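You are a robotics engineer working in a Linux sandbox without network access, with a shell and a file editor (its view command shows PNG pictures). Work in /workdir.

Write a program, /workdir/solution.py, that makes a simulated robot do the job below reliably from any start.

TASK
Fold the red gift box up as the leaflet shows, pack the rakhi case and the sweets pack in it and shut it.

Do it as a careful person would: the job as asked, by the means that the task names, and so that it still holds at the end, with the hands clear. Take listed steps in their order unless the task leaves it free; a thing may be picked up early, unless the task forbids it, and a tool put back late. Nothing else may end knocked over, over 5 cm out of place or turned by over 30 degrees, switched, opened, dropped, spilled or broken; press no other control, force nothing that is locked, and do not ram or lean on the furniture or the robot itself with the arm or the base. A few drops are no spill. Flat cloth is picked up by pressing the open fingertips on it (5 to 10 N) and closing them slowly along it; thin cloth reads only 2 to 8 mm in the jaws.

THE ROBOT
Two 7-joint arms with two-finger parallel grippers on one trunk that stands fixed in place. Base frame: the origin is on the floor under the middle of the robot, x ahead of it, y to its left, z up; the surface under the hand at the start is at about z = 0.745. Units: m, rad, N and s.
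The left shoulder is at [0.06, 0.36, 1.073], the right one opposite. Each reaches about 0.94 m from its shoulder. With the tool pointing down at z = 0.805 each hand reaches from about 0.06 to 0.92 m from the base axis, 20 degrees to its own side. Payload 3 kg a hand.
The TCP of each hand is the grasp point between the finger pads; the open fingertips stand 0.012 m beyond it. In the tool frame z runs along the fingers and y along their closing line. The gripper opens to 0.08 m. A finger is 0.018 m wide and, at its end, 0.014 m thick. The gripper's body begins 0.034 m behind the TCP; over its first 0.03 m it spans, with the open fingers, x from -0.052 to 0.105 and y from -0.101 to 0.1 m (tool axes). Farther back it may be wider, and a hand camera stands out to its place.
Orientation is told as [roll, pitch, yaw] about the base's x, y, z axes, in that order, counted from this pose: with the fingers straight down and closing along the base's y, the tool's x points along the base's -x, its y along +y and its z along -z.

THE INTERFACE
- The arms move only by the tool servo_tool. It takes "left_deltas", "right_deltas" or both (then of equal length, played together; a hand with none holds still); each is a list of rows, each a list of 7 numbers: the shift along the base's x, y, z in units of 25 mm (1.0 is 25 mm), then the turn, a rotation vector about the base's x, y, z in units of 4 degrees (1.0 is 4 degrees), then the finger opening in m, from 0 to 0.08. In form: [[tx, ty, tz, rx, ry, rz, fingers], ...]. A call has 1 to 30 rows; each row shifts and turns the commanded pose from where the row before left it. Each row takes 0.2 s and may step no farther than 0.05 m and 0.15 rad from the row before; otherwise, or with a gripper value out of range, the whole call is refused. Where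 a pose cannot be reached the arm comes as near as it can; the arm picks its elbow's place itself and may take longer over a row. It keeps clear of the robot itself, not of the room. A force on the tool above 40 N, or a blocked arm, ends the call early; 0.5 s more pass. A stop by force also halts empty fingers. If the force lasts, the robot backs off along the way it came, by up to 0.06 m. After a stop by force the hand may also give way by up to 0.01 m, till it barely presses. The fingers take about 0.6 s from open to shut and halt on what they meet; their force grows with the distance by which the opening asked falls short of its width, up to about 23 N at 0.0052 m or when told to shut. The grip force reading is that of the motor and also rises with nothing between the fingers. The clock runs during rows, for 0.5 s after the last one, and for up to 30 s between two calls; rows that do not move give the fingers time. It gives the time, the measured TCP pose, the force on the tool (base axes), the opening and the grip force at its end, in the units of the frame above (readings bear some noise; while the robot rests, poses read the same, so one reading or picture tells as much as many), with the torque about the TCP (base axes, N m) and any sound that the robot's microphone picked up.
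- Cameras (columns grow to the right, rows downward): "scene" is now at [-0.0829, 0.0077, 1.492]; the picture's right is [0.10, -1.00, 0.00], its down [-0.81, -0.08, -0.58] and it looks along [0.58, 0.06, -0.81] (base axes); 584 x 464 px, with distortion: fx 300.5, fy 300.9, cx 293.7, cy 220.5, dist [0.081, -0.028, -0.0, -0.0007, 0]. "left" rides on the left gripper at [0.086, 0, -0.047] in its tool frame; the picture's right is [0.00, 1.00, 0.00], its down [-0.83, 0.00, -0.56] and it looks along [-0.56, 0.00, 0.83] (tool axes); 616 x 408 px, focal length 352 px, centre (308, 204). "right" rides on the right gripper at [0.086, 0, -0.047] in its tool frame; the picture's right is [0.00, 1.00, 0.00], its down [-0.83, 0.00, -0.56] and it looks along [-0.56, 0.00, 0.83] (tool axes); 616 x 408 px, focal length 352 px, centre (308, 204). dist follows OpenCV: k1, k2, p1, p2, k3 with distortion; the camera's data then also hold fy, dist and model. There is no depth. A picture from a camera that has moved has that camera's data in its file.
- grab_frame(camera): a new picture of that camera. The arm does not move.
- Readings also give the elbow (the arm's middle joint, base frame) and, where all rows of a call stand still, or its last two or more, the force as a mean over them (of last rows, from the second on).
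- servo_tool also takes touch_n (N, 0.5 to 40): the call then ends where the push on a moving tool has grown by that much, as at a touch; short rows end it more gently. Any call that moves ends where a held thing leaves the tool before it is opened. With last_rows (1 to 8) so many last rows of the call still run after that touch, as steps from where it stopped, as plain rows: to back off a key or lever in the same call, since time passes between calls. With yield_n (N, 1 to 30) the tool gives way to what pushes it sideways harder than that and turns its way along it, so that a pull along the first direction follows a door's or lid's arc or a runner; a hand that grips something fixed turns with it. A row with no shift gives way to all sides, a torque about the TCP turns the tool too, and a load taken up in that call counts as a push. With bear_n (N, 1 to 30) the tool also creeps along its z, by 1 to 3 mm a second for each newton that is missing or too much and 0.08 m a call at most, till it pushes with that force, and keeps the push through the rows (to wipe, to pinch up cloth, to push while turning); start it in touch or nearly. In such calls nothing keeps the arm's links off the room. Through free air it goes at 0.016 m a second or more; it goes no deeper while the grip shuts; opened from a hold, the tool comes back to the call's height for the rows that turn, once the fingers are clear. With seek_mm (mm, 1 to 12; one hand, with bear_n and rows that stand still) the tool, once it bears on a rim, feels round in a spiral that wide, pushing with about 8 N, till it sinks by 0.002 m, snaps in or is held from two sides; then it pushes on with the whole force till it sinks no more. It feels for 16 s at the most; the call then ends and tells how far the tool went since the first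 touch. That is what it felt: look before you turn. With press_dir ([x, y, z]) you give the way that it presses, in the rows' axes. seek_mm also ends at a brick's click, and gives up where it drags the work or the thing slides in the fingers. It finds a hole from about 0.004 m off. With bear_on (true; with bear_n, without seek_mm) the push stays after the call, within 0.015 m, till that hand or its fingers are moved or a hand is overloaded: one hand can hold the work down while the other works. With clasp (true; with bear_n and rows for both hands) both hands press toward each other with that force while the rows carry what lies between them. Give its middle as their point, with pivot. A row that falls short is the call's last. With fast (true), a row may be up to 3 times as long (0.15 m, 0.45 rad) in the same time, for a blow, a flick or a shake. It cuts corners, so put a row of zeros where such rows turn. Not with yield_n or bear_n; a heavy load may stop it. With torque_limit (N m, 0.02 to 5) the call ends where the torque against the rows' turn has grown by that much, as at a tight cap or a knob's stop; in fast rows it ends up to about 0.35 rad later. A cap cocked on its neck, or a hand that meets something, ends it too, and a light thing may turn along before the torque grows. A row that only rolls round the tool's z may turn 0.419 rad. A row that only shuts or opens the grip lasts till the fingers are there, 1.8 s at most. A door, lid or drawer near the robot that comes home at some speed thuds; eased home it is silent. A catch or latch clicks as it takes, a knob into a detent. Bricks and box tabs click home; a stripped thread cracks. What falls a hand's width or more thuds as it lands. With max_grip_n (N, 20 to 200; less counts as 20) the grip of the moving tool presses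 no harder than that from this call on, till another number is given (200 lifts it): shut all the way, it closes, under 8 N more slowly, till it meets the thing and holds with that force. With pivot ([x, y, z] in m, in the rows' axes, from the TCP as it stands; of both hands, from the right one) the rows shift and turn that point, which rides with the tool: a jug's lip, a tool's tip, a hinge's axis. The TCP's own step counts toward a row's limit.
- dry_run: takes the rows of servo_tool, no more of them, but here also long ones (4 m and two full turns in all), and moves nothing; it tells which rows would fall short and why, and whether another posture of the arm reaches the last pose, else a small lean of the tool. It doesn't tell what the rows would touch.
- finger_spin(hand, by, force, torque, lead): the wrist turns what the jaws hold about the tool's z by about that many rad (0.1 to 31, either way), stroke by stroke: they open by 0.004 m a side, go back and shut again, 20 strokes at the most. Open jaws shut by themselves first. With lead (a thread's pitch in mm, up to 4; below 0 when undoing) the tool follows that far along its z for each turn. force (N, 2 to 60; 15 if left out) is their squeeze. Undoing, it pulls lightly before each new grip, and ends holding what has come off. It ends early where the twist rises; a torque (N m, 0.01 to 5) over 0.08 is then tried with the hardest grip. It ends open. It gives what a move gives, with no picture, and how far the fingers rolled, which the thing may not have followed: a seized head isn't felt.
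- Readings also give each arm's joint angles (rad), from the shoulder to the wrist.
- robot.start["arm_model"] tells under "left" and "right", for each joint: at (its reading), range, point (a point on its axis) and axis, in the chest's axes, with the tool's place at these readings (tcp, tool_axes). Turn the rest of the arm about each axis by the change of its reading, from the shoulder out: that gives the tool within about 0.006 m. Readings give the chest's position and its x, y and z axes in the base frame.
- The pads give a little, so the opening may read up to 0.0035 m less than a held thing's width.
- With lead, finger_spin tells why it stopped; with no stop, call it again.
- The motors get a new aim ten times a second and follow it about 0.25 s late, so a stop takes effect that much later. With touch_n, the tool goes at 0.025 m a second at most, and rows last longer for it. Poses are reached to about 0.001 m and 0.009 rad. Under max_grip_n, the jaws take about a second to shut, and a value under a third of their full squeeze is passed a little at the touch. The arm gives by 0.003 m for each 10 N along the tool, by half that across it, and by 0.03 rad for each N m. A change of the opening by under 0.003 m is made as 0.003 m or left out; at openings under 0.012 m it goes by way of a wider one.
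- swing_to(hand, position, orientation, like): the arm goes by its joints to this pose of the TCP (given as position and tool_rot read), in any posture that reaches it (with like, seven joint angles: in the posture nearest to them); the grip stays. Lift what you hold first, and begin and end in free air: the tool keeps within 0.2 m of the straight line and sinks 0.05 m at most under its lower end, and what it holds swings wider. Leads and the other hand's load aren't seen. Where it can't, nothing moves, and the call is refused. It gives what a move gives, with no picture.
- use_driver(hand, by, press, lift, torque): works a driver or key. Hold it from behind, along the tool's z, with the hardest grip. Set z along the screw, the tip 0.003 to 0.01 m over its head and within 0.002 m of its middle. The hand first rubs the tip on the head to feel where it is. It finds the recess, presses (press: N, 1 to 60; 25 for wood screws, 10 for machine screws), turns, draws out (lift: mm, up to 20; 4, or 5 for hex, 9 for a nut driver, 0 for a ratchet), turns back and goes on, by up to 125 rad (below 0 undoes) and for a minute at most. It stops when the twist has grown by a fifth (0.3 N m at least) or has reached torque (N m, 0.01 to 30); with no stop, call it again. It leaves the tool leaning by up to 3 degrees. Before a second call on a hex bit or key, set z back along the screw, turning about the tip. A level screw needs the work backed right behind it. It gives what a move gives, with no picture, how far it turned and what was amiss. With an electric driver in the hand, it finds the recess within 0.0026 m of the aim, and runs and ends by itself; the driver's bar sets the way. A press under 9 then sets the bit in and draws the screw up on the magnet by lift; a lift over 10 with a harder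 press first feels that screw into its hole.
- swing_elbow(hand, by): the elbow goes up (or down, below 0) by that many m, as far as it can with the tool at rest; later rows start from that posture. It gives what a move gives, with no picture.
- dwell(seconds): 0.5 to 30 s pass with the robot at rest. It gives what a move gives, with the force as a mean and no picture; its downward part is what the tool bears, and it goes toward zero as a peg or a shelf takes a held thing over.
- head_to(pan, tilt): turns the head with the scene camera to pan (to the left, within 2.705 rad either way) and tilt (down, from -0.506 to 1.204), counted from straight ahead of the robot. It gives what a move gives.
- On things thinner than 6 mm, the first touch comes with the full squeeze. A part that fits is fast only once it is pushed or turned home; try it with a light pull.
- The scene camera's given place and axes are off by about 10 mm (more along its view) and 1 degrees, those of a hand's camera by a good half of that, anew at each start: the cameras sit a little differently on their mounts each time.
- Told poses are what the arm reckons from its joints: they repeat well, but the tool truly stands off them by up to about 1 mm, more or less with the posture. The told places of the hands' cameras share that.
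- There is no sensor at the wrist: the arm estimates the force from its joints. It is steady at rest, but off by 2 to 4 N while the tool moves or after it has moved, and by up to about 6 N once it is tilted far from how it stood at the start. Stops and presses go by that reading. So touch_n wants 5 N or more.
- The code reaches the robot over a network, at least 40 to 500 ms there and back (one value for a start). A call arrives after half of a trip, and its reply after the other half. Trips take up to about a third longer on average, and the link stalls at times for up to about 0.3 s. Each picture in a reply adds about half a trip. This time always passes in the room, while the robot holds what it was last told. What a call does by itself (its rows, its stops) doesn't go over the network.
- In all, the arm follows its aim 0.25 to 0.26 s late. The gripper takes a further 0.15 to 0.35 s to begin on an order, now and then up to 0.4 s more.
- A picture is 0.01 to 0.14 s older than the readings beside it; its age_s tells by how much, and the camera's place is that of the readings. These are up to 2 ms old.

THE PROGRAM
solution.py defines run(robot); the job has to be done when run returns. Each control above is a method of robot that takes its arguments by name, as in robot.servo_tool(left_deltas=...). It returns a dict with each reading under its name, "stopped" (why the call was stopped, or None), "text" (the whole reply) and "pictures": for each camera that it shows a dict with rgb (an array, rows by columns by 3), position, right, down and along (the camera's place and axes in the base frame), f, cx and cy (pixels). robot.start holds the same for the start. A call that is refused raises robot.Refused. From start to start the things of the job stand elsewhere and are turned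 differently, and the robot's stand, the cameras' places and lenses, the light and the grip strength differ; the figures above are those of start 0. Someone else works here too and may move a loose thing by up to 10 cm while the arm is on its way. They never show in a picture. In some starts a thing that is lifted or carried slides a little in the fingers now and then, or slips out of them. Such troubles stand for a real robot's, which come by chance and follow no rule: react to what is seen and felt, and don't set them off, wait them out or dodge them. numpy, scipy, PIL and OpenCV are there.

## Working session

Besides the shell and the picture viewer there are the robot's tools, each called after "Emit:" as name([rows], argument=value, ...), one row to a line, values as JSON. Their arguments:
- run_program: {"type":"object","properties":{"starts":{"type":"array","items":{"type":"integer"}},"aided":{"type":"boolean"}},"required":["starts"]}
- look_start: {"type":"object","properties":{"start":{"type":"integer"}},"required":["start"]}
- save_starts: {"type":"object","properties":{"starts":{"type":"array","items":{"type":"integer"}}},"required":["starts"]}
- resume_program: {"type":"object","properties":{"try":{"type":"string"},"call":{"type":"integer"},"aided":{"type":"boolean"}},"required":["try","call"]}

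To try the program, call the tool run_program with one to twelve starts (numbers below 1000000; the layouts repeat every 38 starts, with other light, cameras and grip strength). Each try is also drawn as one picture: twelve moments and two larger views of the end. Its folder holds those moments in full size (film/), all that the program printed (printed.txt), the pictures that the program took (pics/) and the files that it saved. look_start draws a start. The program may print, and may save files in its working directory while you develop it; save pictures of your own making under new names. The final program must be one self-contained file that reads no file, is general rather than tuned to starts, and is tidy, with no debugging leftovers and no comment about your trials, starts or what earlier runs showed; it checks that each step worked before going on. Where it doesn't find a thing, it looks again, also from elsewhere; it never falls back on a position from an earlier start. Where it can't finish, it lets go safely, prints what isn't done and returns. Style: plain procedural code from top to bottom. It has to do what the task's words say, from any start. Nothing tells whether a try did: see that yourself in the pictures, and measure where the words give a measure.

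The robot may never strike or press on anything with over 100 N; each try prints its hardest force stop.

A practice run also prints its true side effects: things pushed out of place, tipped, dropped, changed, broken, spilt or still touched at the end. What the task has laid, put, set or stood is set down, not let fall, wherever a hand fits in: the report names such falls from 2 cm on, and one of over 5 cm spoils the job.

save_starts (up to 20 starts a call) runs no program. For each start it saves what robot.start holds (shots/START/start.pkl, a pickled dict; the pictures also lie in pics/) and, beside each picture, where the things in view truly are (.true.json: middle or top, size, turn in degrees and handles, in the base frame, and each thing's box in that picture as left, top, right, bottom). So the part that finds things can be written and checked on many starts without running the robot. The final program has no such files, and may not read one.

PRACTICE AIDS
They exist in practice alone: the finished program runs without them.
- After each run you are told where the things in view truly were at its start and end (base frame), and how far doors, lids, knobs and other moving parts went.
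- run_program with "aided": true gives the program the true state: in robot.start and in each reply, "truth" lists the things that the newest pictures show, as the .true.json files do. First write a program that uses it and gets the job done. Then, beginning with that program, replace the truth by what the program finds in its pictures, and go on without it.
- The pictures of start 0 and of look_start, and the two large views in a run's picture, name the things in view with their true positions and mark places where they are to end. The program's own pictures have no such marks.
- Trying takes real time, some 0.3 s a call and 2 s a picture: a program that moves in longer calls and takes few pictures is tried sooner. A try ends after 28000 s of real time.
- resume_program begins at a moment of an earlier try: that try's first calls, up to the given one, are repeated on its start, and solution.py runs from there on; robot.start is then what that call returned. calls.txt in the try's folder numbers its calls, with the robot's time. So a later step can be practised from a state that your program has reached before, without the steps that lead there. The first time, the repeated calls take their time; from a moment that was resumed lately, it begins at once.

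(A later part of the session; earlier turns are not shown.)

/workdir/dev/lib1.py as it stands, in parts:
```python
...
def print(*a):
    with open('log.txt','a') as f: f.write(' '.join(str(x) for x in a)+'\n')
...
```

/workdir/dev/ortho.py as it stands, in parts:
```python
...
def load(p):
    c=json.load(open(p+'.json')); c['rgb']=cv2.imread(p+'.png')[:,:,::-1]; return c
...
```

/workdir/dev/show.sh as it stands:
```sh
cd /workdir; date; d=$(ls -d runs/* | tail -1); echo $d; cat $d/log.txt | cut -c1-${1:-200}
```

Emit:
run_program(starts=[14], aided=true)

```text
start 14: the program ran to its end; ended at 2 s after 26 calls; force stops 0; side effects: none; picture: runs/017_start14/film.png
truly, at the start (base frame, m): red gift box middle [0.475, -0.02, 0.746], turned -89.0 degrees; rakhi case middle [0.553, 0.188, 0.754], turned -168.0 degrees; red gift box inside top [0.477, -0.02, 0.748], turned -89.0 degrees; sweets pack middle [0.553, -0.249, 0.754], turned 146.0 degrees; red gift box right back ear middle [0.576, -0.123, 0.746], turned to 0.0 degrees (shut 90.0, open 0.0); red gift box right side middle [0.477, -0.125, 0.746], turned to 0.0 degrees (shut 90.0, open 0.0); red gift box right lid wing middle [0.673, -0.111, 0.746], turned to 0.0 degrees (shut 90.0, open 0.0); red gift box right front ear middle [0.375, -0.126, 0.746], turned to -0.0 degrees (shut 90.0, open 0.0); red gift box back wall middle [0.575, -0.019, 0.746], turned to -0.0 degrees (shut 90.0, open 0.0); orange t-shirt middle [0.721, 0.405, 0.777], its own corners (two of the hem, then the upper outer ends) [[0.642, 0.4, 0.746], [0.714, 0.408, 0.746], [0.77, 0.306, 0.746], [0.666, 0.482, 0.746]], the middle of its top edge [0.805, 0.382, 0.75], 20% lying open; red gift box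 left back ear middle [0.572, 0.085, 0.746], turned to 0.0 degrees (shut 90.0, open 0.0); red gift box left lid wing middle [0.67, 0.077, 0.746], turned to 0.0 degrees (shut 90.0, open 0.0); red gift box lid middle [0.669, -0.017, 0.746], turned to 0.0 degrees (shut 90.0, open 0.0); red gift box left side middle [0.474, 0.084, 0.746], turned to 0.0 degrees (shut 90.0, open 0.0); red gift box front wall middle [0.376, -0.022, 0.746], turned to -0.0 degrees (shut 90.0, open 0.0); red gift box wall top middle [0.35, -0.023, 0.746], turned to -0.0 degrees (shut 90.0, open 0.0)
truly, at the end (base frame, m): red gift box middle [0.475, -0.02, 0.746], turned -89.0 degrees; rakhi case middle [0.553, 0.188, 0.754], turned -168.0 degrees; red gift box inside top [0.477, -0.02, 0.748], turned -89.0 degrees; sweets pack middle [0.553, -0.249, 0.754], turned 146.0 degrees; red gift box right back ear middle [0.576, -0.123, 0.746], turned to 0.0 degrees (shut 90.0, open 0.0); red gift box right side middle [0.477, -0.125, 0.746], turned to 0.0 degrees (shut 90.0, open 0.0); red gift box right lid wing middle [0.673, -0.111, 0.746], turned to 0.0 degrees (shut 90.0, open 0.0); red gift box right front ear middle [0.375, -0.126, 0.746], turned to -0.0 degrees (shut 90.0, open 0.0); red gift box back wall middle [0.575, -0.019, 0.746], turned to -0.0 degrees (shut 90.0, open 0.0); orange t-shirt middle [0.721, 0.405, 0.777], its own corners (two of the hem, then the upper outer ends) [[0.642, 0.4, 0.746], [0.714, 0.408, 0.746], [0.77, 0.306, 0.746], [0.666, 0.482, 0.746]], the middle of its top edge [0.805, 0.382, 0.75], 20% lying open; red gift box left back ear middle [0.572, 0.085, 0.746], turned to 0.0 degrees (shut 90.0, open 0.0); red gift box left lid wing middle [0.67, 0.077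, 0.746], turned to 0.0 degrees (shut 90.0, open 0.0); red gift box lid middle [0.669, -0.017, 0.746], turned to 0.0 degrees (shut 90.0, open 0.0); red gift box left side middle [0.474, 0.084, 0.746], turned to 0.0 degrees (shut 90.0, open 0.0); red gift box front wall middle [0.376, -0.022, 0.746], turned to -0.0 degrees (shut 90.0, open 0.0); red gift box wall top middle [0.35, -0.023, 0.746], turned to -0.0 degrees (shut 90.0, open 0.0)
truly, parts that move: red gift box right back ear turns from 90 (shut) to 0 (open) degrees: 0 at the start, 0 to 0 on the way, 0 at the end; red gift box right side turns from 90 (shut) to 0 (open) degrees: 0 at the start, 0 to 0 on the way, 0 at the end; red gift box right lid wing turns from 90 (shut) to 0 (open) degrees: 0 at the start, 0 to 0 on the way, 0 at the end; red gift box right front ear turns from 90 (shut) to 0 (open) degrees: -0 at the start, -0 to -0 on the way, -0 at the end; red gift box back wall turns from 90 (shut) to 0 (open) degrees: -0 at the start, -0 to -0 on the way, -0 at the end; red gift box left back ear turns from 90 (shut) to 0 (open) degrees: 0 at the start, 0 to 0 on the way, 0 at the end; red gift box left lid wing turns from 90 (shut) to 0 (open) degrees: 0 at the start, 0 to 0 on the way, 0 at the end; red gift box lid turns from 90 (shut) to 0 (open) degrees: 0 at the start, 0 to 0 on the way, 0 at the end
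```

```bash
bash /workdir/dev/show.sh 1200
```

```text
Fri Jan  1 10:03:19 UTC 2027
runs/017_start14
start t=0  ([0.475, -0.02, 0.746], -89.0, 0)
{'stopped': None, 'text': 'right hand would fall short: row 3 (row 3: the arm would meet the other arm; short by 0.096 m and 0.0 rad; another posture of the arm reaches the last pose)', 'right hand would fall short': 'row 3 (row 3: the arm would meet the other arm; short by 0.096 m and 0.0 rad; another posture of the arm reaches the last pose)', 'truth': [{'name': 'red gift box', 'centre': [0.475, -0.02, 0.746], 'size': [0.163, 0.153, 0.003], 'yaw': -89.0, 'tilt': 0, 'foot_top_z': [0.745, 0.748]}, {'name': 'rakhi case', 'centre': [0.553, 0.188, 0.754], 'size': [0.12, 0.042, 0.018], 'yaw': -168.0, 'tilt': 0, 'foot_top_z': [0.745, 0.763]}, {'name': 'red gift box inside', 'top': [0.477, -0.02, 0.748], 'size': [0.136, 0.116], 'yaw': -89.0}, {'name': 'sweets pack', 'centre': [0.553, -0.249, 0.754], 'size': [0.09, 0.05, 0.018], 'yaw': 146.0, 'tilt': 0, 'foot_top_z': [0.745, 0.763]}, {'name': 'red gift box right back ear', 'centre': [0.576, -0.123, 0.746], 'handles': [[0.595, -0.118, 0.746]], 'moves': 'turns', 'axis': [0.02, -1.0, 0.0], 'pivot': [0.55, -0.124, 0.746], 'now': 0.0, 'shut_open': [90.0, 0.0]}, {'name': 'red gift box right side', 'centre': [0.477, -0.125, 0.746], 'moves': 'tur
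first 180 (0, 0) 0 (0, 0) 0 0 | ['row 3: the arm would meet the other arm; short by 0.096 m']
u 180 (-10, 0) 0 (10, 0) 0 0 | ['row 3: the arm would meet the other arm; short by 0.032 m']
u 180 (-20, 0) 0 (20, 0) 0 0 | []
u 180 (-30, 0) 0 (30, 0) 0 0 | []
u 180 (0, 0) 0 (0, 0) 50 0 | ['row 3: the arm would meet the other arm; short by 0.076 m']
u 180 (0, 0) 0 (0, 0) 100 0 | ['row 3: the arm would meet the other arm; short by 0.043 m']
u 180 (0, 0) 0 (0, 0) 150 0 | ['row 3: the arm would meet the other arm; short by 0.043 m']
u 180 (0, 0) 0 (0, 0) -100 0 | ['row 3: the arm would meet the other arm; short by 0.084 m']
u camin 0 (-20, 0) 180 (20, 0) 0 0 | ['row 3: the arm would meet the other arm; short by 0.097 m']
u camin 0 (-35, 0) 180 (35, 0) 0 0 | ['row 3: the arm would meet the other arm; short by 0.011 m']
u camin 0 (-45, 0) 180 (45, 0) 0 0 | []
u 180 (-20, 0) 0 (0, 0) 0 0 | ['row 3: the arm would meet the other arm; short by 0.087 m']
u 180 (-20, 0) -90 (3, 0) 0 0 | ['row 3: the arm would meet the other arm; short by 0.076 m']
u 180 (-20, 0) -90 (3, 0) 0 30 | ['row 3: the arm would meet the other arm; short by 0.076 m']
u -90 (0, 0) -90 (0, 0) 0 0 | ['row 3: the arm would meet the other arm; short by 0.106 m']
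u -90 (-25, 0) -90 (25, 0) 0 0 | []
v 90 (0, 0) -90 (0, 0) 0 0 | ['row 3: the arm would meet the other arm; short by 0.222 m']
v 90 (0, 15) -90 (0, -15) 0 0 | ['row 3: the arm would meet the other arm; short by 0.102 m']
v 180 (0, 0) 0 (0, 0) 0 0 | ['row 3: the arm would meet the other arm; short by 0.225 m']
v 180 (-20, 0) 0 (0, 0) 0 0 | ['row 3: the arm would meet the other arm; short by 0.205 m']
v 90 (0, 15) 0 (0, 0) 0 0 | ['row 3: the arm would meet the other arm; short by 0.169 m']
v 90 (-20, 15) 0 (20, 0) 0 0 | []
v 135 (-10, 10) 0 (0, 0) 0 0 | ['row 3: the arm would meet the other arm; short by 0.179 m']
v 180 (-20, 0) 0 (0, 0) 60 0 | ['row 3: the arm would meet the other arm; short by 0.163 m']
v 180 (-20, 0) 0 (20, 0) 60 0 | []
```

```bash
cd /workdir; ls; ls dev; cat dev/lib1.py; cat dev/show.sh; ls runs | tail -5
```

```text
dev
pics
runs
shots
solution.py
start0
e1.py
e2.py
e3.py
e4.py
e5.py
e6.py
e7.py
e8.py
geo.py
lib0.py
lib1.py
ortho.py
show.sh
import numpy as np, cv2, time
from scipy.spatial.transform import Rotation as Rot
R0=np.diag([-1.,1,-1])
D=np.radians
def rpy(r): return Rot.from_euler('xyz',r).as_matrix()@R0
def rv(v): return Rot.from_rotvec(v).as_matrix()
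def pose(rep,h): return np.array(rep[h+'_position'],float), rpy(rep[h+'_tool_rot'])
class S: pass
np.set_printoptions(suppress=True,precision=1)
def print(*a):
    with open('log.txt','a') as f: f.write(' '.join(str(x) for x in a)+'\n')
def init(robot):
    S.robot=robot; S.strict=False; S.rep=robot.start; S.cmd={}
    for h in ('left','right'):
        p,R=pose(S.rep,h); S.cmd[h]=[p,R,S.rep[h+'_gripper_width']]
def sync(h):
    p,R=pose(S.rep,h); S.cmd[h][0]=p; S.cmd[h][1]=R
def play(paths,v=0.04,w=0.12,hold=0,**k):
    """paths: {hand:[(p,R,g),...]}; None keeps the last value"""
    n=max(len(x) for x in paths.values()); seq={h:[] for h in paths}
    cur={h:list(S.cmd[h]) for h in paths}
    for i in range(n):
        nxt={}; m=1
        for h,x in paths.items():
            t=x[i] if i<len(x) else (None,None,None)
            t=[c if a is None else a for a,c in zip(t,cur[h])]; t[0]=np.array(t[0],float); nxt[h]=t
            r=Rot.from_matrix(t[1]@cur[h][1].T).as_rotvec()
            m=max(m,int(np.ceil(np.linalg.norm(t[0]-cur[h][0])/v-1e-6)),int(np.ceil(np.linalg.norm(r)/w-1e-6)))
        for h,t in nxt.items():
            r=Rot.from_matrix(t[1]@cur[h][1].T).as_rotvec(); d=t[0]-cur[h][0]
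            for j in range(1,m+1):
                seq[h].append(([float(a) for a in d/m/0.025]+[float(a) for a in r/m/D(4)]+[float(t[2])],[cur[h][0]+d*j/m,rv(r*j/m)@cur[h][1],t[2]]))
            cur[h]=t
    for h in seq:
        for _ in range(hold): seq[h].append(([0.]*6+[float(cur[h][2])],list(cur[h])))
    N=len(next(iter(seq.values())))
    for i in range(0,N,30):
        S.rep=S.robot.servo_tool(**{h+'_deltas':[a for a,_ in seq[h][i:i+30]] for h in seq},**k)
        for h in seq: S.cmd[h]=list(seq[h][min(N,i+30)-1][1])
        if S.rep['stopped']:
            if 'touch_n' not in k: print('STOP',S.rep['stopped'])
            for h in S.cmd: sync(h)
            return False
        for l in S.rep['text'].split('\n'):
            if l.split(':')[0] not in S.robot.start and not 'joints allow' in l and not 'mean' in l and not 'still pressing' in l and not 'stops so far' in l: print('NOTE',l[:300])
        if 'out of reach' in S.rep['text']:
            for h in seq: sync(h)
            if S.strict: raise SystemExit
            return False
    return True
def go(h,p=None,R=None,g=None,**k): return play({h:[(p,R,g)]},**k)
def truth(cams=('scene',)):
    T={}
    for c in cams:
        r=S.robot.grab_frame(camera=c)
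        t=r['truth']
        for x in (t['things'] if isinstance(t,dict) else t): T[x['name'].replace('red gift box ','')]=x
    return T
SH={'left side':'LS','right side':'RS','left front ear':'LFE','right front ear':'RFE','left back ear':'LBE','right back ear':'RBE','front wall':'FW','wall top':'WT','inner wall':'IW','back wall':'BW','lid':'LID','left lid wing':'LW','right lid wing':'RW','lid flap':'FL'}
def angles(tag,cams=('scene',),only=None):
    T=truth(cams); b=T.get('red gift box')
    print('%s t=%.0f'%(tag,S.rep['time_s']),' '.join('%s=%.1f'%(s,T[n]['now']) for n,s in SH.items() if n in T and (abs(T[n]['now'])>0.5 or s==only)), (b['centre'],b['yaw'],b['tilt']) if b else '')
    return T
def setbox(T):
    b=T['red gift box']; S.c=np.array(b['centre'][:2]+[0.745]); y=D(b['yaw'])
    ps=[(np.array(T[n]['pivot'][:2]),q) for n,q in (('lid',(0,.1216)),('back wall',(0,.0766)),('front wall',(0,-.0766)),('wall top',(0,-.1216)),('left side',(-.0815,0)),('right side',(.0815,0)),('lid flap',(0,.2648)),('inner wall',(0,-.1283)),('left lid wing',(-.077,.1933)),('right lid wing',(.077,.1933))) if n in T]
    if not all(abs(x.get('now',0))<2 for n,x in T.items() if n in ('back wall','front wall','lid','wall top')):
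        ps=[(p,q) for p,q in ps if abs(q[1])<.1]
    if len(ps)>1:
        A=np.array([p for p,q in ps]);Q=np.array([q for p,q in ps]); a=A-A.mean(0);q=Q-Q.mean(0)
        y=np.arctan2((q[:,0]*a[:,1]-q[:,1]*a[:,0]).sum(),(q*a).sum()); S.c[:2]=A.mean(0)-rv([0,0,y])[:2,:2]@Q.mean(0)
    S.B=rv([0,0,y])
def W(u,v,z): return S.c+S.B@np.array([u,v,z])/1000
def Bx(p): return S.B.T@(np.array(p)-S.c)*1000
def ori(cam,lean=(0,0)):
    """cam: direction (deg, box frame, 0=+u) of the tool's x; lean: (deg toward +u, deg toward +v) of the hand's top"""
    c=D(cam); R=np.array([[np.cos(c),np.sin(c),0],[np.sin(c),-np.cos(c),0],[0,0,-1.]])
    return S.B@rv([-D(lean[1]),D(lean[0]),0])@R
def at(u,v,z,R,tp=(0,0,12.3)):
    return W(u,v,z)-R@np.array(tp)/1000
def pr(tag,h):
    r=S.rep; p,R=pose(r,h)
    print(tag,h[0],'tip',np.round(Bx(p+R@[0,0,.0123]),1),'err',np.round(S.B.T@(p-S.cmd[h][0])*1000,1),'F',np.round(S.B.T@r.get(h+'_mean force',r[h+'_force']),1),'w',r[h+'_gripper_width'])
def row(a,b,g=0.0):
    return [float(x) for x in (b[0]-a[0])/0.025]+[float(x) for x in Rot.from_matrix(b[1]@a[1].T).as_rotvec()/D(4)]+[g]
def dry(paths):
    k={}
    n=max(len(x) for x in paths.values())
    for h,x in paths.items():
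        x=[S.cmd[h]]+list(x)+[x[-1]]*(n-len(x))
        k[h+'_deltas']=[row(a,b,b[2]) for a,b in zip(x,x[1:])]
    return S.robot.dry_run(**k)
cd /workdir; date; d=$(ls -d runs/* | tail -1); echo $d; cat $d/log.txt | cut -c1-${1:-200}
013_start14
014_start14
015_start14
016_start14
017_start14
```

View /workdir/start0/pics/000_scene.png

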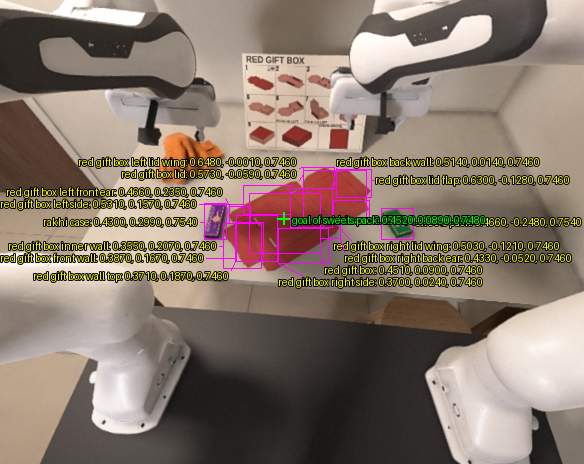

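```bash
cd /workdir; cat dev/e8.py; cat runs/017_start14/log.txt; cat dev/ortho.py; cat dev/geo.py; ls pics runs/017_start14 shots/14 shots/14/*; ls runs/001*/pics | head -30
```

```text
import re
def run(robot):
    init(robot)
    setbox(angles('start'))
    def probe(name,cl,ll,cr,lr,dv=0,axis=0,dz=0):
        RL=ori(cl,ll); RR=ori(cr,lr)
        if axis==0:
            L=[(at(-150,0,250,RL),RL,0),(at(-40,0,5,RL),RL,0),(at(-40,0,5,RL),RL,0)]; R=[(at(220,dv,250,RR),RR,0),(at(220,dv,5+dz,RR),RR,0),(at(-40,dv,5+dz,RR),RR,0)]
        else:
            L=[(at(-150,140,250,RL),RL,0),(at(0,140,5,RL),RL,0),(at(0,140,5,RL),RL,0)]; R=[(at(150,-120,250,RR),RR,0),(at(dv,-120,5+dz,RR),RR,0),(at(dv,140,5+dz,RR),RR,0)]
        r=dry({'left':L,'right':R})
        if name=='first': print(r)
        print(name,cl,ll,cr,lr,dv,dz,'|',re.findall(r'row \d[^()]*?short by [\d.]+ m',r['text']))
    probe('first',180,(0,0),0,(0,0))
    for l in (10,20,30): probe('u',180,(-l,0),0,(l,0))
    for dv in (50,100,150,-100): probe('u',180,(0,0),0,(0,0),dv)
    for l in (20,35,45): probe('u camin',0,(-l,0),180,(l,0))
    probe('u',180,(-20,0),0,(0,0)); probe('u',180,(-20,0),-90,(3,0));probe('u',180,(-20,0),-90,(3,0),0,0,30)
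    probe('u',-90,(0,0),-90,(0,0)); probe('u',-90,(-25,0),-90,(25,0))
    probe('v',90,(0,0),-90,(0,0),0,1);probe('v',90,(0,15),-90,(0,-15),0,1)
    probe('v',180,(0,0),0,(0,0),0,1); probe('v',180,(-20,0),0,(0,0),0,1); probe('v',90,(0,15),0,(0,0),0,1);probe('v',90,(-20,15),0,(20,0),0,1);probe('v',135,(-10,10),0,(0,0),0,1)
    probe('v',180,(-20,0),0,(0,0),60,1);probe('v',180,(-20,0),0,(20,0),60,1)
start t=0  ([0.475, -0.02, 0.746], -89.0, 0)
{'stopped': None, 'text': 'right hand would fall short: row 3 (row 3: the arm would meet the other arm; short by 0.096 m and 0.0 rad; another posture of the arm reaches the last pose)', 'right hand would fall short': 'row 3 (row 3: the arm would meet the other arm; short by 0.096 m and 0.0 rad; another posture of the arm reaches the last pose)', 'truth': [{'name': 'red gift box', 'centre': [0.475, -0.02, 0.746], 'size': [0.163, 0.153, 0.003], 'yaw': -89.0, 'tilt': 0, 'foot_top_z': [0.745, 0.748]}, {'name': 'rakhi case', 'centre': [0.553, 0.188, 0.754], 'size': [0.12, 0.042, 0.018], 'yaw': -168.0, 'tilt': 0, 'foot_top_z': [0.745, 0.763]}, {'name': 'red gift box inside', 'top': [0.477, -0.02, 0.748], 'size': [0.136, 0.116], 'yaw': -89.0}, {'name': 'sweets pack', 'centre': [0.553, -0.249, 0.754], 'size': [0.09, 0.05, 0.018], 'yaw': 146.0, 'tilt': 0, 'foot_top_z': [0.745, 0.763]}, {'name': 'red gift box right back ear', 'centre': [0.576, -0.123, 0.746], 'handles': [[0.595, -0.118, 0.746]], 'moves': 'turns', 'axis': [0.02, -1.0, 0.0], 'pivot': [0.55, -0.124, 0.746], 'now': 0.0, 'shut_open': [90.0, 0.0]}, {'name': 'red gift box right side', 'centre': [0.477, -0.125, 0.746], 'moves': 'turns', 'axis': [-1.0, -0.02, 0.0], 'pivot': [0.477, -0.102, 0.746], 'now': 0.0, 'shut_open': [90.0, 0.0]}, {'name': 'red gift box right lid wing', 'centre':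 [0.673, -0.111, 0.746], 'handles': [[0.683, -0.123, 0.746]], 'moves': 'turns', 'axis': [-1.0, -0.02, 0.0], 'pivot': [0.67, -0.094, 0.746], 'now': 0.0, 'shut_open': [90.0, 0.0]}, {'name': 'red gift box right front ear', 'centre': [0.375, -0.126, 0.746], 'handles': [[0.353, -0.122, 0.746]], 'moves': 'turns', 'axis': [-0.02, 1.0, 0.0], 'pivot': [0.404, -0.126, 0.746], 'now': -0.0, 'shut_open': [90.0, 0.0]}, {'name': 'red gift box back wall', 'centre': [0.575, -0.019, 0.746], 'moves': 'turns', 'axis': [0.02, -1.0, 0.0], 'pivot': [0.552, -0.019, 0.746], 'now': -0.0, 'shut_open': [90.0, 0.0]}, {'name': 'orange t-shirt', 'centre': [0.721, 0.405, 0.777], 'corners': [[0.62, 0.456, 0.749], [0.768, 0.287, 0.753], [0.82, 0.36, 0.747], [0.65, 0.504, 0.748]], 'top_z': 0.856, 'own_corners': [[0.642, 0.4, 0.746], [0.714, 0.408, 0.746], [0.77, 0.306, 0.746], [0.666, 0.482, 0.746]], 'lies_open': 0.2, 'neck': [0.805, 0.382, 0.75]}, {'name': 'red gift box left back ear', 'centre': [0.572, 0.085, 0.746], 'handles': [[0.591, 0.076, 0.746]], 'moves': 'turns', 'axis': [0.02, -1.0, 0.0], 'pivot': [0.547, 0.086, 0.746], 'now': 0.0, 'shut_open': [90.0, 0.0]}, {'name': 'red gift box left lid wing', 'centre': [0.67, 0.077, 0.746], 'handles': [[0.68, 0.089, 0.746]], 'moves': 'turns', 'axis': [1.0, 0.02, 0.0], 'pivot': [0.667, 0.06, 0.746], 'now': 0.0, 'shut_open': [90.0, 0.0]}, {'name': 'red gift box lid', 'centre': [0.669, -0.017, 0.746], 'moves': 'turns', 'axis': [0.02, -1.0, 0.0], 'pivot': [0.597, -0.018, 0.746], 'now': 0.0, 'shut_open': [90.0, 0.0]}, {'name': 'red gift box left side', 'centre': [0.474, 0.084, 0.746], 'moves': 'turns', 'axis': [1.0, 0.02, 0.0], 'pivot': [0.474, 0.061, 0.746], 'now': 0.0, 'shut_open': [90.0, 0.0]}, {'name': 'red gift box front wall', 'centre': [0.376, -0.022, 0.746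], 'moves': 'turns', 'axis': [-0.02, 1.0, 0.0], 'pivot': [0.399, -0.022, 0.746], 'now': -0.0, 'shut_open': [90.0, 0.0]}, {'name': 'red gift box wall top', 'centre': [0.35, -0.023, 0.746], 'moves': 'turns', 'axis': [-0.02, 1.0, 0.0], 'pivot': [0.354, -0.023, 0.746], 'now': -0.0, 'shut_open': [90.0, 0.0]}], 'pictures': {}}
first 180 (0, 0) 0 (0, 0) 0 0 | ['row 3: the arm would meet the other arm; short by 0.096 m']
u 180 (-10, 0) 0 (10, 0) 0 0 | ['row 3: the arm would meet the other arm; short by 0.032 m']
u 180 (-20, 0) 0 (20, 0) 0 0 | []
u 180 (-30, 0) 0 (30, 0) 0 0 | []
u 180 (0, 0) 0 (0, 0) 50 0 | ['row 3: the arm would meet the other arm; short by 0.076 m']
u 180 (0, 0) 0 (0, 0) 100 0 | ['row 3: the arm would meet the other arm; short by 0.043 m']
u 180 (0, 0) 0 (0, 0) 150 0 | ['row 3: the arm would meet the other arm; short by 0.043 m']
u 180 (0, 0) 0 (0, 0) -100 0 | ['row 3: the arm would meet the other arm; short by 0.084 m']
u camin 0 (-20, 0) 180 (20, 0) 0 0 | ['row 3: the arm would meet the other arm; short by 0.097 m']
u camin 0 (-35, 0) 180 (35, 0) 0 0 | ['row 3: the arm would meet the other arm; short by 0.011 m']
u camin 0 (-45, 0) 180 (45, 0) 0 0 | []
u 180 (-20, 0) 0 (0, 0) 0 0 | ['row 3: the arm would meet the other arm; short by 0.087 m']
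u 180 (-20, 0) -90 (3, 0) 0 0 | ['row 3: the arm would meet the other arm; short by 0.076 m']
u 180 (-20, 0) -90 (3, 0) 0 30 | ['row 3: the arm would meet the other arm; short by 0.076 m']
u -90 (0, 0) -90 (0, 0) 0 0 | ['row 3: the arm would meet the other arm; short by 0.106 m']
u -90 (-25, 0) -90 (25, 0) 0 0 | []
v 90 (0, 0) -90 (0, 0) 0 0 | ['row 3: the arm would meet the other arm; short by 0.222 m']
v 90 (0, 15) -90 (0, -15) 0 0 | ['row 3: the arm would meet the other arm; short by 0.102 m']
v 180 (0, 0) 0 (0, 0) 0 0 | ['row 3: the arm would meet the other arm; short by 0.225 m']
v 180 (-20, 0) 0 (0, 0) 0 0 | ['row 3: the arm would meet the other arm; short by 0.205 m']
v 90 (0, 15) 0 (0, 0) 0 0 | ['row 3: the arm would meet the other arm; short by 0.169 m']
v 90 (-20, 15) 0 (20, 0) 0 0 | []
v 135 (-10, 10) 0 (0, 0) 0 0 | ['row 3: the arm would meet the other arm; short by 0.179 m']
v 180 (-20, 0) 0 (0, 0) 60 0 | ['row 3: the arm would meet the other arm; short by 0.163 m']
v 180 (-20, 0) 0 (20, 0) 60 0 | []
import json,numpy as np,cv2,sys
def load(p):
    c=json.load(open(p+'.json')); c['rgb']=cv2.imread(p+'.png')[:,:,::-1]; return c
def project(c,P):
    d=P-np.array(c['position']); 
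    x=d@np.array(c['right']);y=d@np.array(c['down']);z=d@np.array(c['along'])
    x=x/z;y=y/z
    if 'dist' in c:
        k1,k2,p1,p2,k3=c['dist']; r=x*x+y*y; q=1+k1*r+k2*r*r+k3*r**3
        x,y=x*q+2*p1*x*y+p2*(r+2*x*x), y*q+p1*(r+2*y*y)+2*p2*x*y
    return np.stack([c['f']*x+c['cx'],c.get('fy',c['f'])*y+c['cy']],-1)
def ortho(c,cen,yaw,xr,yr,res,z=0.747):
    xs=np.arange(xr[0],xr[1],res); ys=np.arange(yr[1],yr[0],-res)
    X,Y=np.meshgrid(xs,ys)
    P=np.stack([cen[0]+np.cos(yaw)*X-np.sin(yaw)*Y,cen[1]+np.sin(yaw)*X+np.cos(yaw)*Y,0*X+z],-1)
    uv=project(c,P).astype(np.float32)
    return cv2.remap(np.ascontiguousarray(c['rgb']),uv[...,0],uv[...,1],cv2.INTER_CUBIC)
if __name__=='__main__':
    ims=[]
    for n in ('019','021','024'):
        c=load(f'runs/003_start0/pics/{n}_right')
        im=ortho(c,[0.451,0.09],np.radians(-140.4),(-0.15,0.15),(-0.2,0.32),0.0005).copy()
        for x in np.arange(-0.15,0.15,0.05):
            for y in np.arange(-0.2,0.32,0.05):
                cv2.drawMarker(im,(int(round((x+0.15)/0.0005)),int(round((0.32-y)/0.0005))),(0,255,255),cv2.MARKER_CROSS,8)
        ims.append(im)
    cv2.imwrite('/tmp/m.png',np.hstack(ims)[:,:,::-1])
import json,numpy as np,collections
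acc=collections.defaultdict(lambda:collections.defaultdict(list))
for s in range(38):
    T={}
    for c in ('scene','left','right'):
        for x in json.load(open(f'shots/{s}/pics/000_{c}.true.json'))['things']: T[x['name']]=x
    b=T['red gift box']; c=np.array(b['centre'][:2]); 
    # refine yaw from lid flap + inner wall
    y=np.radians(b['yaw'])
    if 'red gift box lid flap' in T and 'red gift box inner wall' in T:
        d=np.array(T['red gift box lid flap']['centre'][:2])-np.array(T['red gift box inner wall']['centre'][:2])
        y=np.arctan2(d[1],d[0])-np.pi/2
    R=np.array([[np.cos(y),-np.sin(y)],[np.sin(y),np.cos(y)]])
    for n,x in T.items():
        if not n.startswith('red'): continue
        for k in ('centre','pivot','top'):
            if k in x: acc[n][k].append(R.T@(np.array(x[k][:2])-c))
        if 'handles' in x: acc[n]['h'].append(R.T@(np.array(x['handles'][0][:2])-c))
        if 'axis' in x: acc[n]['axis'].append(R.T@np.array(x['axis'][:2])/1000)
for n,d in acc.items():
    print(n,{k:(np.round(np.mean(v,0)*1000,1).tolist(),len(v)) for k,v in d.items()})
shots/14/start.pkl

pics:

runs/017_start14:
calls.txt
film
film.png
log.txt
pics
printed.txt
solution.py

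shots/14:
pics
start.pkl

shots/14/pics:
000_left.json
000_left.png
000_left.true.json
000_right.json
000_right.png
000_right.true.json
000_scene.json
000_scene.png
000_scene.true.jsonls: cannot access 'runs/001*/pics': No such file or directory
```

```bash
cd /workdir; python3 -c "
import json
d=json.load(open('shots/14/pics/000_scene.true.json'))
print(json.dumps(d)[:5000])
"
```

```text
{"time_s": 0.0, "things": [{"name": "red gift box", "centre": [0.475, -0.02, 0.746], "size": [0.163, 0.153, 0.003], "yaw": -89.0, "tilt": 0, "foot_top_z": [0.745, 0.748], "box": [276, 206, 325, 242]}, {"name": "rakhi case", "centre": [0.553, 0.188, 0.754], "size": [0.12, 0.042, 0.018], "yaw": -168.0, "tilt": 0, "foot_top_z": [0.745, 0.763], "box": [235, 192, 250, 221]}, {"name": "red gift box inside", "top": [0.477, -0.02, 0.748], "size": [0.136, 0.116], "yaw": -89.0}, {"name": "sweets pack", "centre": [0.553, -0.249, 0.754], "size": [0.09, 0.05, 0.018], "yaw": 146.0, "tilt": 0, "foot_top_z": [0.745, 0.763], "box": [348, 193, 372, 216]}, {"name": "red gift box right back ear", "centre": [0.576, -0.123, 0.746], "handles": [[0.595, -0.118, 0.746]], "moves": "turns", "axis": [0.02, -1.0, 0.0], "pivot": [0.55, -0.124, 0.746], "now": 0.0, "shut_open": [90.0, 0.0], "box": [320, 196, 332, 207]}, {"name": "red gift box right side", "centre": [0.477, -0.125, 0.746], "moves": "turns", "axis": [-1.0, -0.02, 0.0], "pivot": [0.477, -0.102, 0.746], "now": 0.0, "shut_open": [90.0, 0.0], "box": [321, 207, 338, 240]}, {"name": "red gift box right lid wing", "centre": [0.673, -0.111, 0.746], "handles": [[0.683, -0.123, 0.746]], "moves": "turns", "axis": [-1.0, -0.02, 0.0], "pivot": [0.67, -0.094, 0.746], "now": 0.0, "shut_open": [90.0, 0.0], "box": [315, 172, 326, 196]}, {"name": "red gift box right front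 ear", "centre": [0.375, -0.126, 0.746], "handles": [[0.353, -0.122, 0.746]], "moves": "turns", "axis": [-0.02, 1.0, 0.0], "pivot": [0.404, -0.126, 0.746], "now": -0.0, "shut_open": [90.0, 0.0], "box": [325, 239, 338, 256]}, {"name": "red gift box back wall", "centre": [0.575, -0.019, 0.746], "moves": "turns", "axis": [0.02, -1.0, 0.0], "pivot": [0.552, -0.019, 0.746], "now": -0.0, "shut_open": [90.0, 0.0], "box": [277, 197, 320, 207]}, {"name": "orange t-shirt", "centre": [0.721, 0.405, 0.777], "corners": [[0.62, 0.456, 0.749], [0.768, 0.287, 0.753], [0.82, 0.36, 0.747], [0.65, 0.504, 0.748]], "top_z": 0.856, "own_corners": [[0.642, 0.4, 0.746], [0.714, 0.408, 0.746], [0.77, 0.306, 0.746], [0.666, 0.482, 0.746]], "lies_open": 0.2, "neck": [0.805, 0.382, 0.75], "box": [163, 149, 223, 195]}, {"name": "red gift box left back ear", "centre": [0.572, 0.085, 0.746], "handles": [[0.591, 0.076, 0.746]], "moves": "turns", "axis": [0.02, -1.0, 0.0], "pivot": [0.547, 0.086, 0.746], "now": 0.0, "shut_open": [90.0, 0.0], "box": [264, 198, 276, 208]}, {"name": "red gift box left lid wing", "centre": [0.67, 0.077, 0.746], "handles": [[0.68, 0.089, 0.746]], "moves": "turns", "axis": [1.0, 0.02, 0.0], "pivot": [0.667, 0.06, 0.746], "now": 0.0, "shut_open": [90.0, 0.0], "box": [268, 174, 277, 198]}, {"name": "red gift box lid", "centre": [0.669, -0.017, 0.746], "moves": "turns", "axis": [0.02, -1.0, 0.0], "pivot": [0.597, -0.018, 0.746], "now": 0.0, "shut_open": [90.0, 0.0], "box": [277, 172, 318, 199]}, {"name": "red gift box left side", "centre": [0.474, 0.084, 0.746], "moves": "turns", "axis": [1.0, 0.02, 0.0], "pivot": [0.474, 0.061, 0.746], "now": 0.0, "shut_open": [90.0, 0.0], "box": [263, 208, 277, 242]}, {"name": "red gift box front wall", "centre": [0.376, -0.022, 0.746], "moves":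 "turns", "axis": [-0.02, 1.0, 0.0], "pivot": [0.399, -0.022, 0.746], "now": -0.0, "shut_open": [90.0, 0.0], "box": [276, 241, 326, 255]}, {"name": "red gift box wall top", "centre": [0.35, -0.023, 0.746], "moves": "turns", "axis": [-0.02, 1.0, 0.0], "pivot": [0.354, -0.023, 0.746], "now": -0.0, "shut_open": [90.0, 0.0], "box": [277, 252, 325, 256]}]}
```

```bash
cd /workdir; ls runs; ls runs/00[1-3]*/pics | head -80; cat dev/e7.py; cat runs/016_start14/log.txt
```

```text
003_start0
004_start0
005_start14
006_start14
007_start14
008_start14
009_start14
010_start14
011_start14
012_start14
013_start14
014_start14
015_start14
016_start14
017_start14
000_left.json
000_left.png
000_right.json
000_right.png
000_scene.json
000_scene.png
003_right.json
003_right.png
005_right.json
005_right.png
008_right.json
008_right.png
010_right.json
010_right.png
012_right.json
012_right.png
014_right.json
014_right.png
017_right.json
017_right.png
019_right.json
019_right.png
021_right.json
021_right.png
024_right.json
024_right.png
026_scene.json
026_scene.png
def run(robot):
    init(robot)
    setbox(angles('start'))
    go('right',at(200,0,200,ori(-90)))
    for lean in (0,-20):
        RL=ori(180,(lean,0))
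        go('left',at(-45,0,100,RL),RL,0); go('left',at(-45,0,8,RL)); 
        go('left',at(-45,0,-2.5-lean*0.1,RL),v=0.003,hold=3); pr('pin','left')
        p=S.cmd['left'][0].copy()
        for d in (3,6,12,20):
            go('left',p+S.B@[d/1000,0,0],v=0.002,hold=3); pr('drag','left')
        T=angles('',('left',))
        for d in (10,0):
            go('left',p+S.B@[d/1000,0,0],v=0.002,hold=3); pr('drag','left')
        go('left',at(-45,0,20,RL))
        T=angles('',('left','scene')); setbox(T)
    RR=ori(-90,(3,0)); g=0.05
    tp=(0,g*500*np.sign((S.B.T@RR)[0,1]),12.3)
    go('right',at(134,0,150,RR,tp),RR,g); go('right',at(134,0,8,RR,tp))
    go('right',at(134,0,-5,RR,tp),v=0.002,touch_n=6); pr('touch','right'); 
    p0=S.cmd['right'][0].copy()
    go('left',at(-45,0,6,RL)); go('left',at(-44,-2.5,-4,RL),v=0.003,hold=3); pr('pin','left')
    go('right',p0+S.B@[-.009,0,0],v=0.003,hold=2); pr('edge','right')
    z=p0[2]; p0=pose(S.rep,'right')[0]; p0[2]=z
    L=45
    def arc(a,sq=5): return p0+S.B@np.array([-L+(L-sq)*np.cos(D(a)),0,(L-sq)*np.sin(D(a))])/1000
    go('right',arc(0),v=0.001,hold=3); pr('sq','right'); pr('','left');
    for a in (3,6,9,12,16,20,30):
        go('right',arc(a),v=0.002,hold=3); pr('arc%d'%a,'right'); pr('','left'); angles('',('right',))
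start t=0  ([0.475, -0.02, 0.746], -89.0, 0)
pin l tip [-44.9  -0.    2.8] err [ 0.1 -0.1  5.3] F [-4.3 -3.7 12.8] w 0.0
drag l tip [-42.6   0.7   2.7] err [-0.5  0.6  5.2] F [-5.9 -1.9 11.8] w 0.0
drag l tip [-39.6   0.8   2.8] err [-0.5  0.7  5.3] F [-5.5 -1.7 11.2] w 0.0
drag l tip [-33.4   1.4   2.8] err [-0.4  1.3  5.3] F [-5.3 -1.3 10.4] w 0.0
drag l tip [-25.7   1.1   2.7] err [-0.6  1.1  5.2] F [-5.2  0.2 12. ] w 0.0
 t=15  ([0.477, -0.039, 0.746], -89.0, 0)
drag l tip [-32.1   0.3   3.1] err [2.9 0.3 5.6] F [ 5.  -2.4  9.4] w 0.0
drag l tip [-42.5   0.6   2.7] err [2.5 0.6 5.2] F [ 4.8 -0.5 10.9] w 0.0
 t=20  ([0.476, -0.022, 0.747], -89.0, 0)
pin l tip [-44.9  -0.1   5.6] err [ 0.1 -0.1  6.1] F [-1.7 -4.2 16.9] w 0.0
drag l tip [-43.2   0.6   5.6] err [-1.2  0.5  6.1] F [-4.  -3.3 17. ] w 0.0
drag l tip [-41.1   1.2   5.7] err [-2.1  1.1  6.2] F [-5.3 -2.1 16.7] w 0.0
drag l tip [-35.1   1.4   5.8] err [-2.1  1.3  6.3] F [-5.9 -1.7 16. ] w 0.0
drag l tip [-26.7   1.5   5.9] err [-1.7  1.4  6.4] F [-7.  -1.3 15.2] w 0.0
 t=32  ([0.479, -0.04, 0.746], -88.0, 0)
drag l tip [-31.8   0.9   5.8] err [3.1 0.8 6.2] F [ 7.4 -0.9 13.9] w 0.0
drag l tip [-42.1   0.8   5.7] err [2.8 0.7 6.1] F [ 7.1 -0.1 14.4] w 0.0
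 t=37  ([0.477, -0.024, 0.747], -89.0, 0)
touch r tip [109.   -0.2   2. ] err [0. 0. 0.] F [ 1.3 -0.6 -0.8] w 0.0498
pin l tip [-44.9   0.2   5.8] err [-0.9  2.6  9.8] F [-3.4 -3.  25.8] w 0.0
edge r tip [101.   -0.5   2.3] err [ 1.  -0.3  0.3] F [ 5.3  1.  -0.5] w 0.0507
sq r tip [100.   -0.2   2.3] err [3.9 0.3 0.3] F [11.3  0.   0.5] w 0.0521
 l tip [-44.9   0.2   5.8] err [-0.9  2.6  9.8] F [-3.5 -3.  25.9] w 0.0
arc3 r tip [100.2  -0.4   2.8] err [ 4.2  0.1 -1.3] F [11.4  1.1 -0.6] w 0.0522
 l tip [-45.    0.3   5.8] err [-1.   2.7  9.8] F [-3.6 -3.  26. ] w 0.0
 t=50 RS=0.9 ([0.477, -0.024, 0.746], -89.0, 0)
arc6 r tip [99.8 -0.1  4.8] err [ 3.9  0.4 -1.4] F [ 9.3  1.4 -2.2] w 0.0522
 l tip [-45.    0.3   5.8] err [-1.   2.7  9.8] F [-3.7 -3.  26. ] w 0.0
 t=52 RS=3.6 ([0.478, -0.024, 0.746], -89.0, 0)
arc9 r tip [99.7 -0.5  6.8] err [ 4.1  0.  -1.5] F [ 8.5  1.1 -1.2] w 0.0522
 l tip [-45.1   0.3   5.8] err [-1.1  2.7  9.8] F [-3.9 -2.9 26.1] w 0.0
 t=53 RS=5.9 ([0.478, -0.024, 0.746], -89.0, 0)
arc12 r tip [99.3 -0.1  9. ] err [ 4.1  0.4 -1.3] F [ 8.8  1.  -2. ] w 0.0522
 l tip [-45.1   0.4   5.8] err [-1.1  2.8  9.8] F [-4.1 -2.9 26. ] w 0.0
 t=55 RS=9.0 ([0.478, -0.024, 0.746], -89.0, 0)
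arc16 r tip [98.7 -0.2 11.7] err [ 4.2  0.4 -1.3] F [ 8.1  1.7 -3.5] w 0.0522
 l tip [-45.2   0.4   5.8] err [-1.2  2.8  9.8] F [-4.2 -2.8 26. ] w 0.0
 t=57 RS=12.3 ([0.478, -0.024, 0.746], -89.0, 0)
arc20 r tip [98.2 -0.4 13.3] err [ 4.5  0.2 -2.4] F [11.3 -0.1 -3.4] w 0.0524
 l tip [-45.3   0.4   5.8] err [-1.3  2.8  9.8] F [-4.4 -2.8 26.1] w 0.0
 t=58 RS=14.5 ([0.478, -0.024, 0.746], -89.0, 0)
arc30 r tip [90.6 -1.2 21.9] err [-0.1 -0.7 -0.1] F [ 2.7 -0.8 -2.5] w 0.05
 l tip [-45.3   0.4   5.8] err [-1.3  2.8  9.8] F [-4.  -2.7 26. ] w 0.0
 t=60 RS=3.6 ([0.478, -0.024, 0.746], -89.0, 0)
```

```bash
cd /workdir; python3 -c "
import cv2,numpy as np
ims=[cv2.imread(f'runs/003_start0/pics/{n}_right.png') for n in ('003','005','008','010','012','014')]
cv2.imwrite('/tmp/m.png',np.vstack([np.hstack(ims[:3]),np.hstack(ims[3:])]))
"
```

```text
(no output)
```

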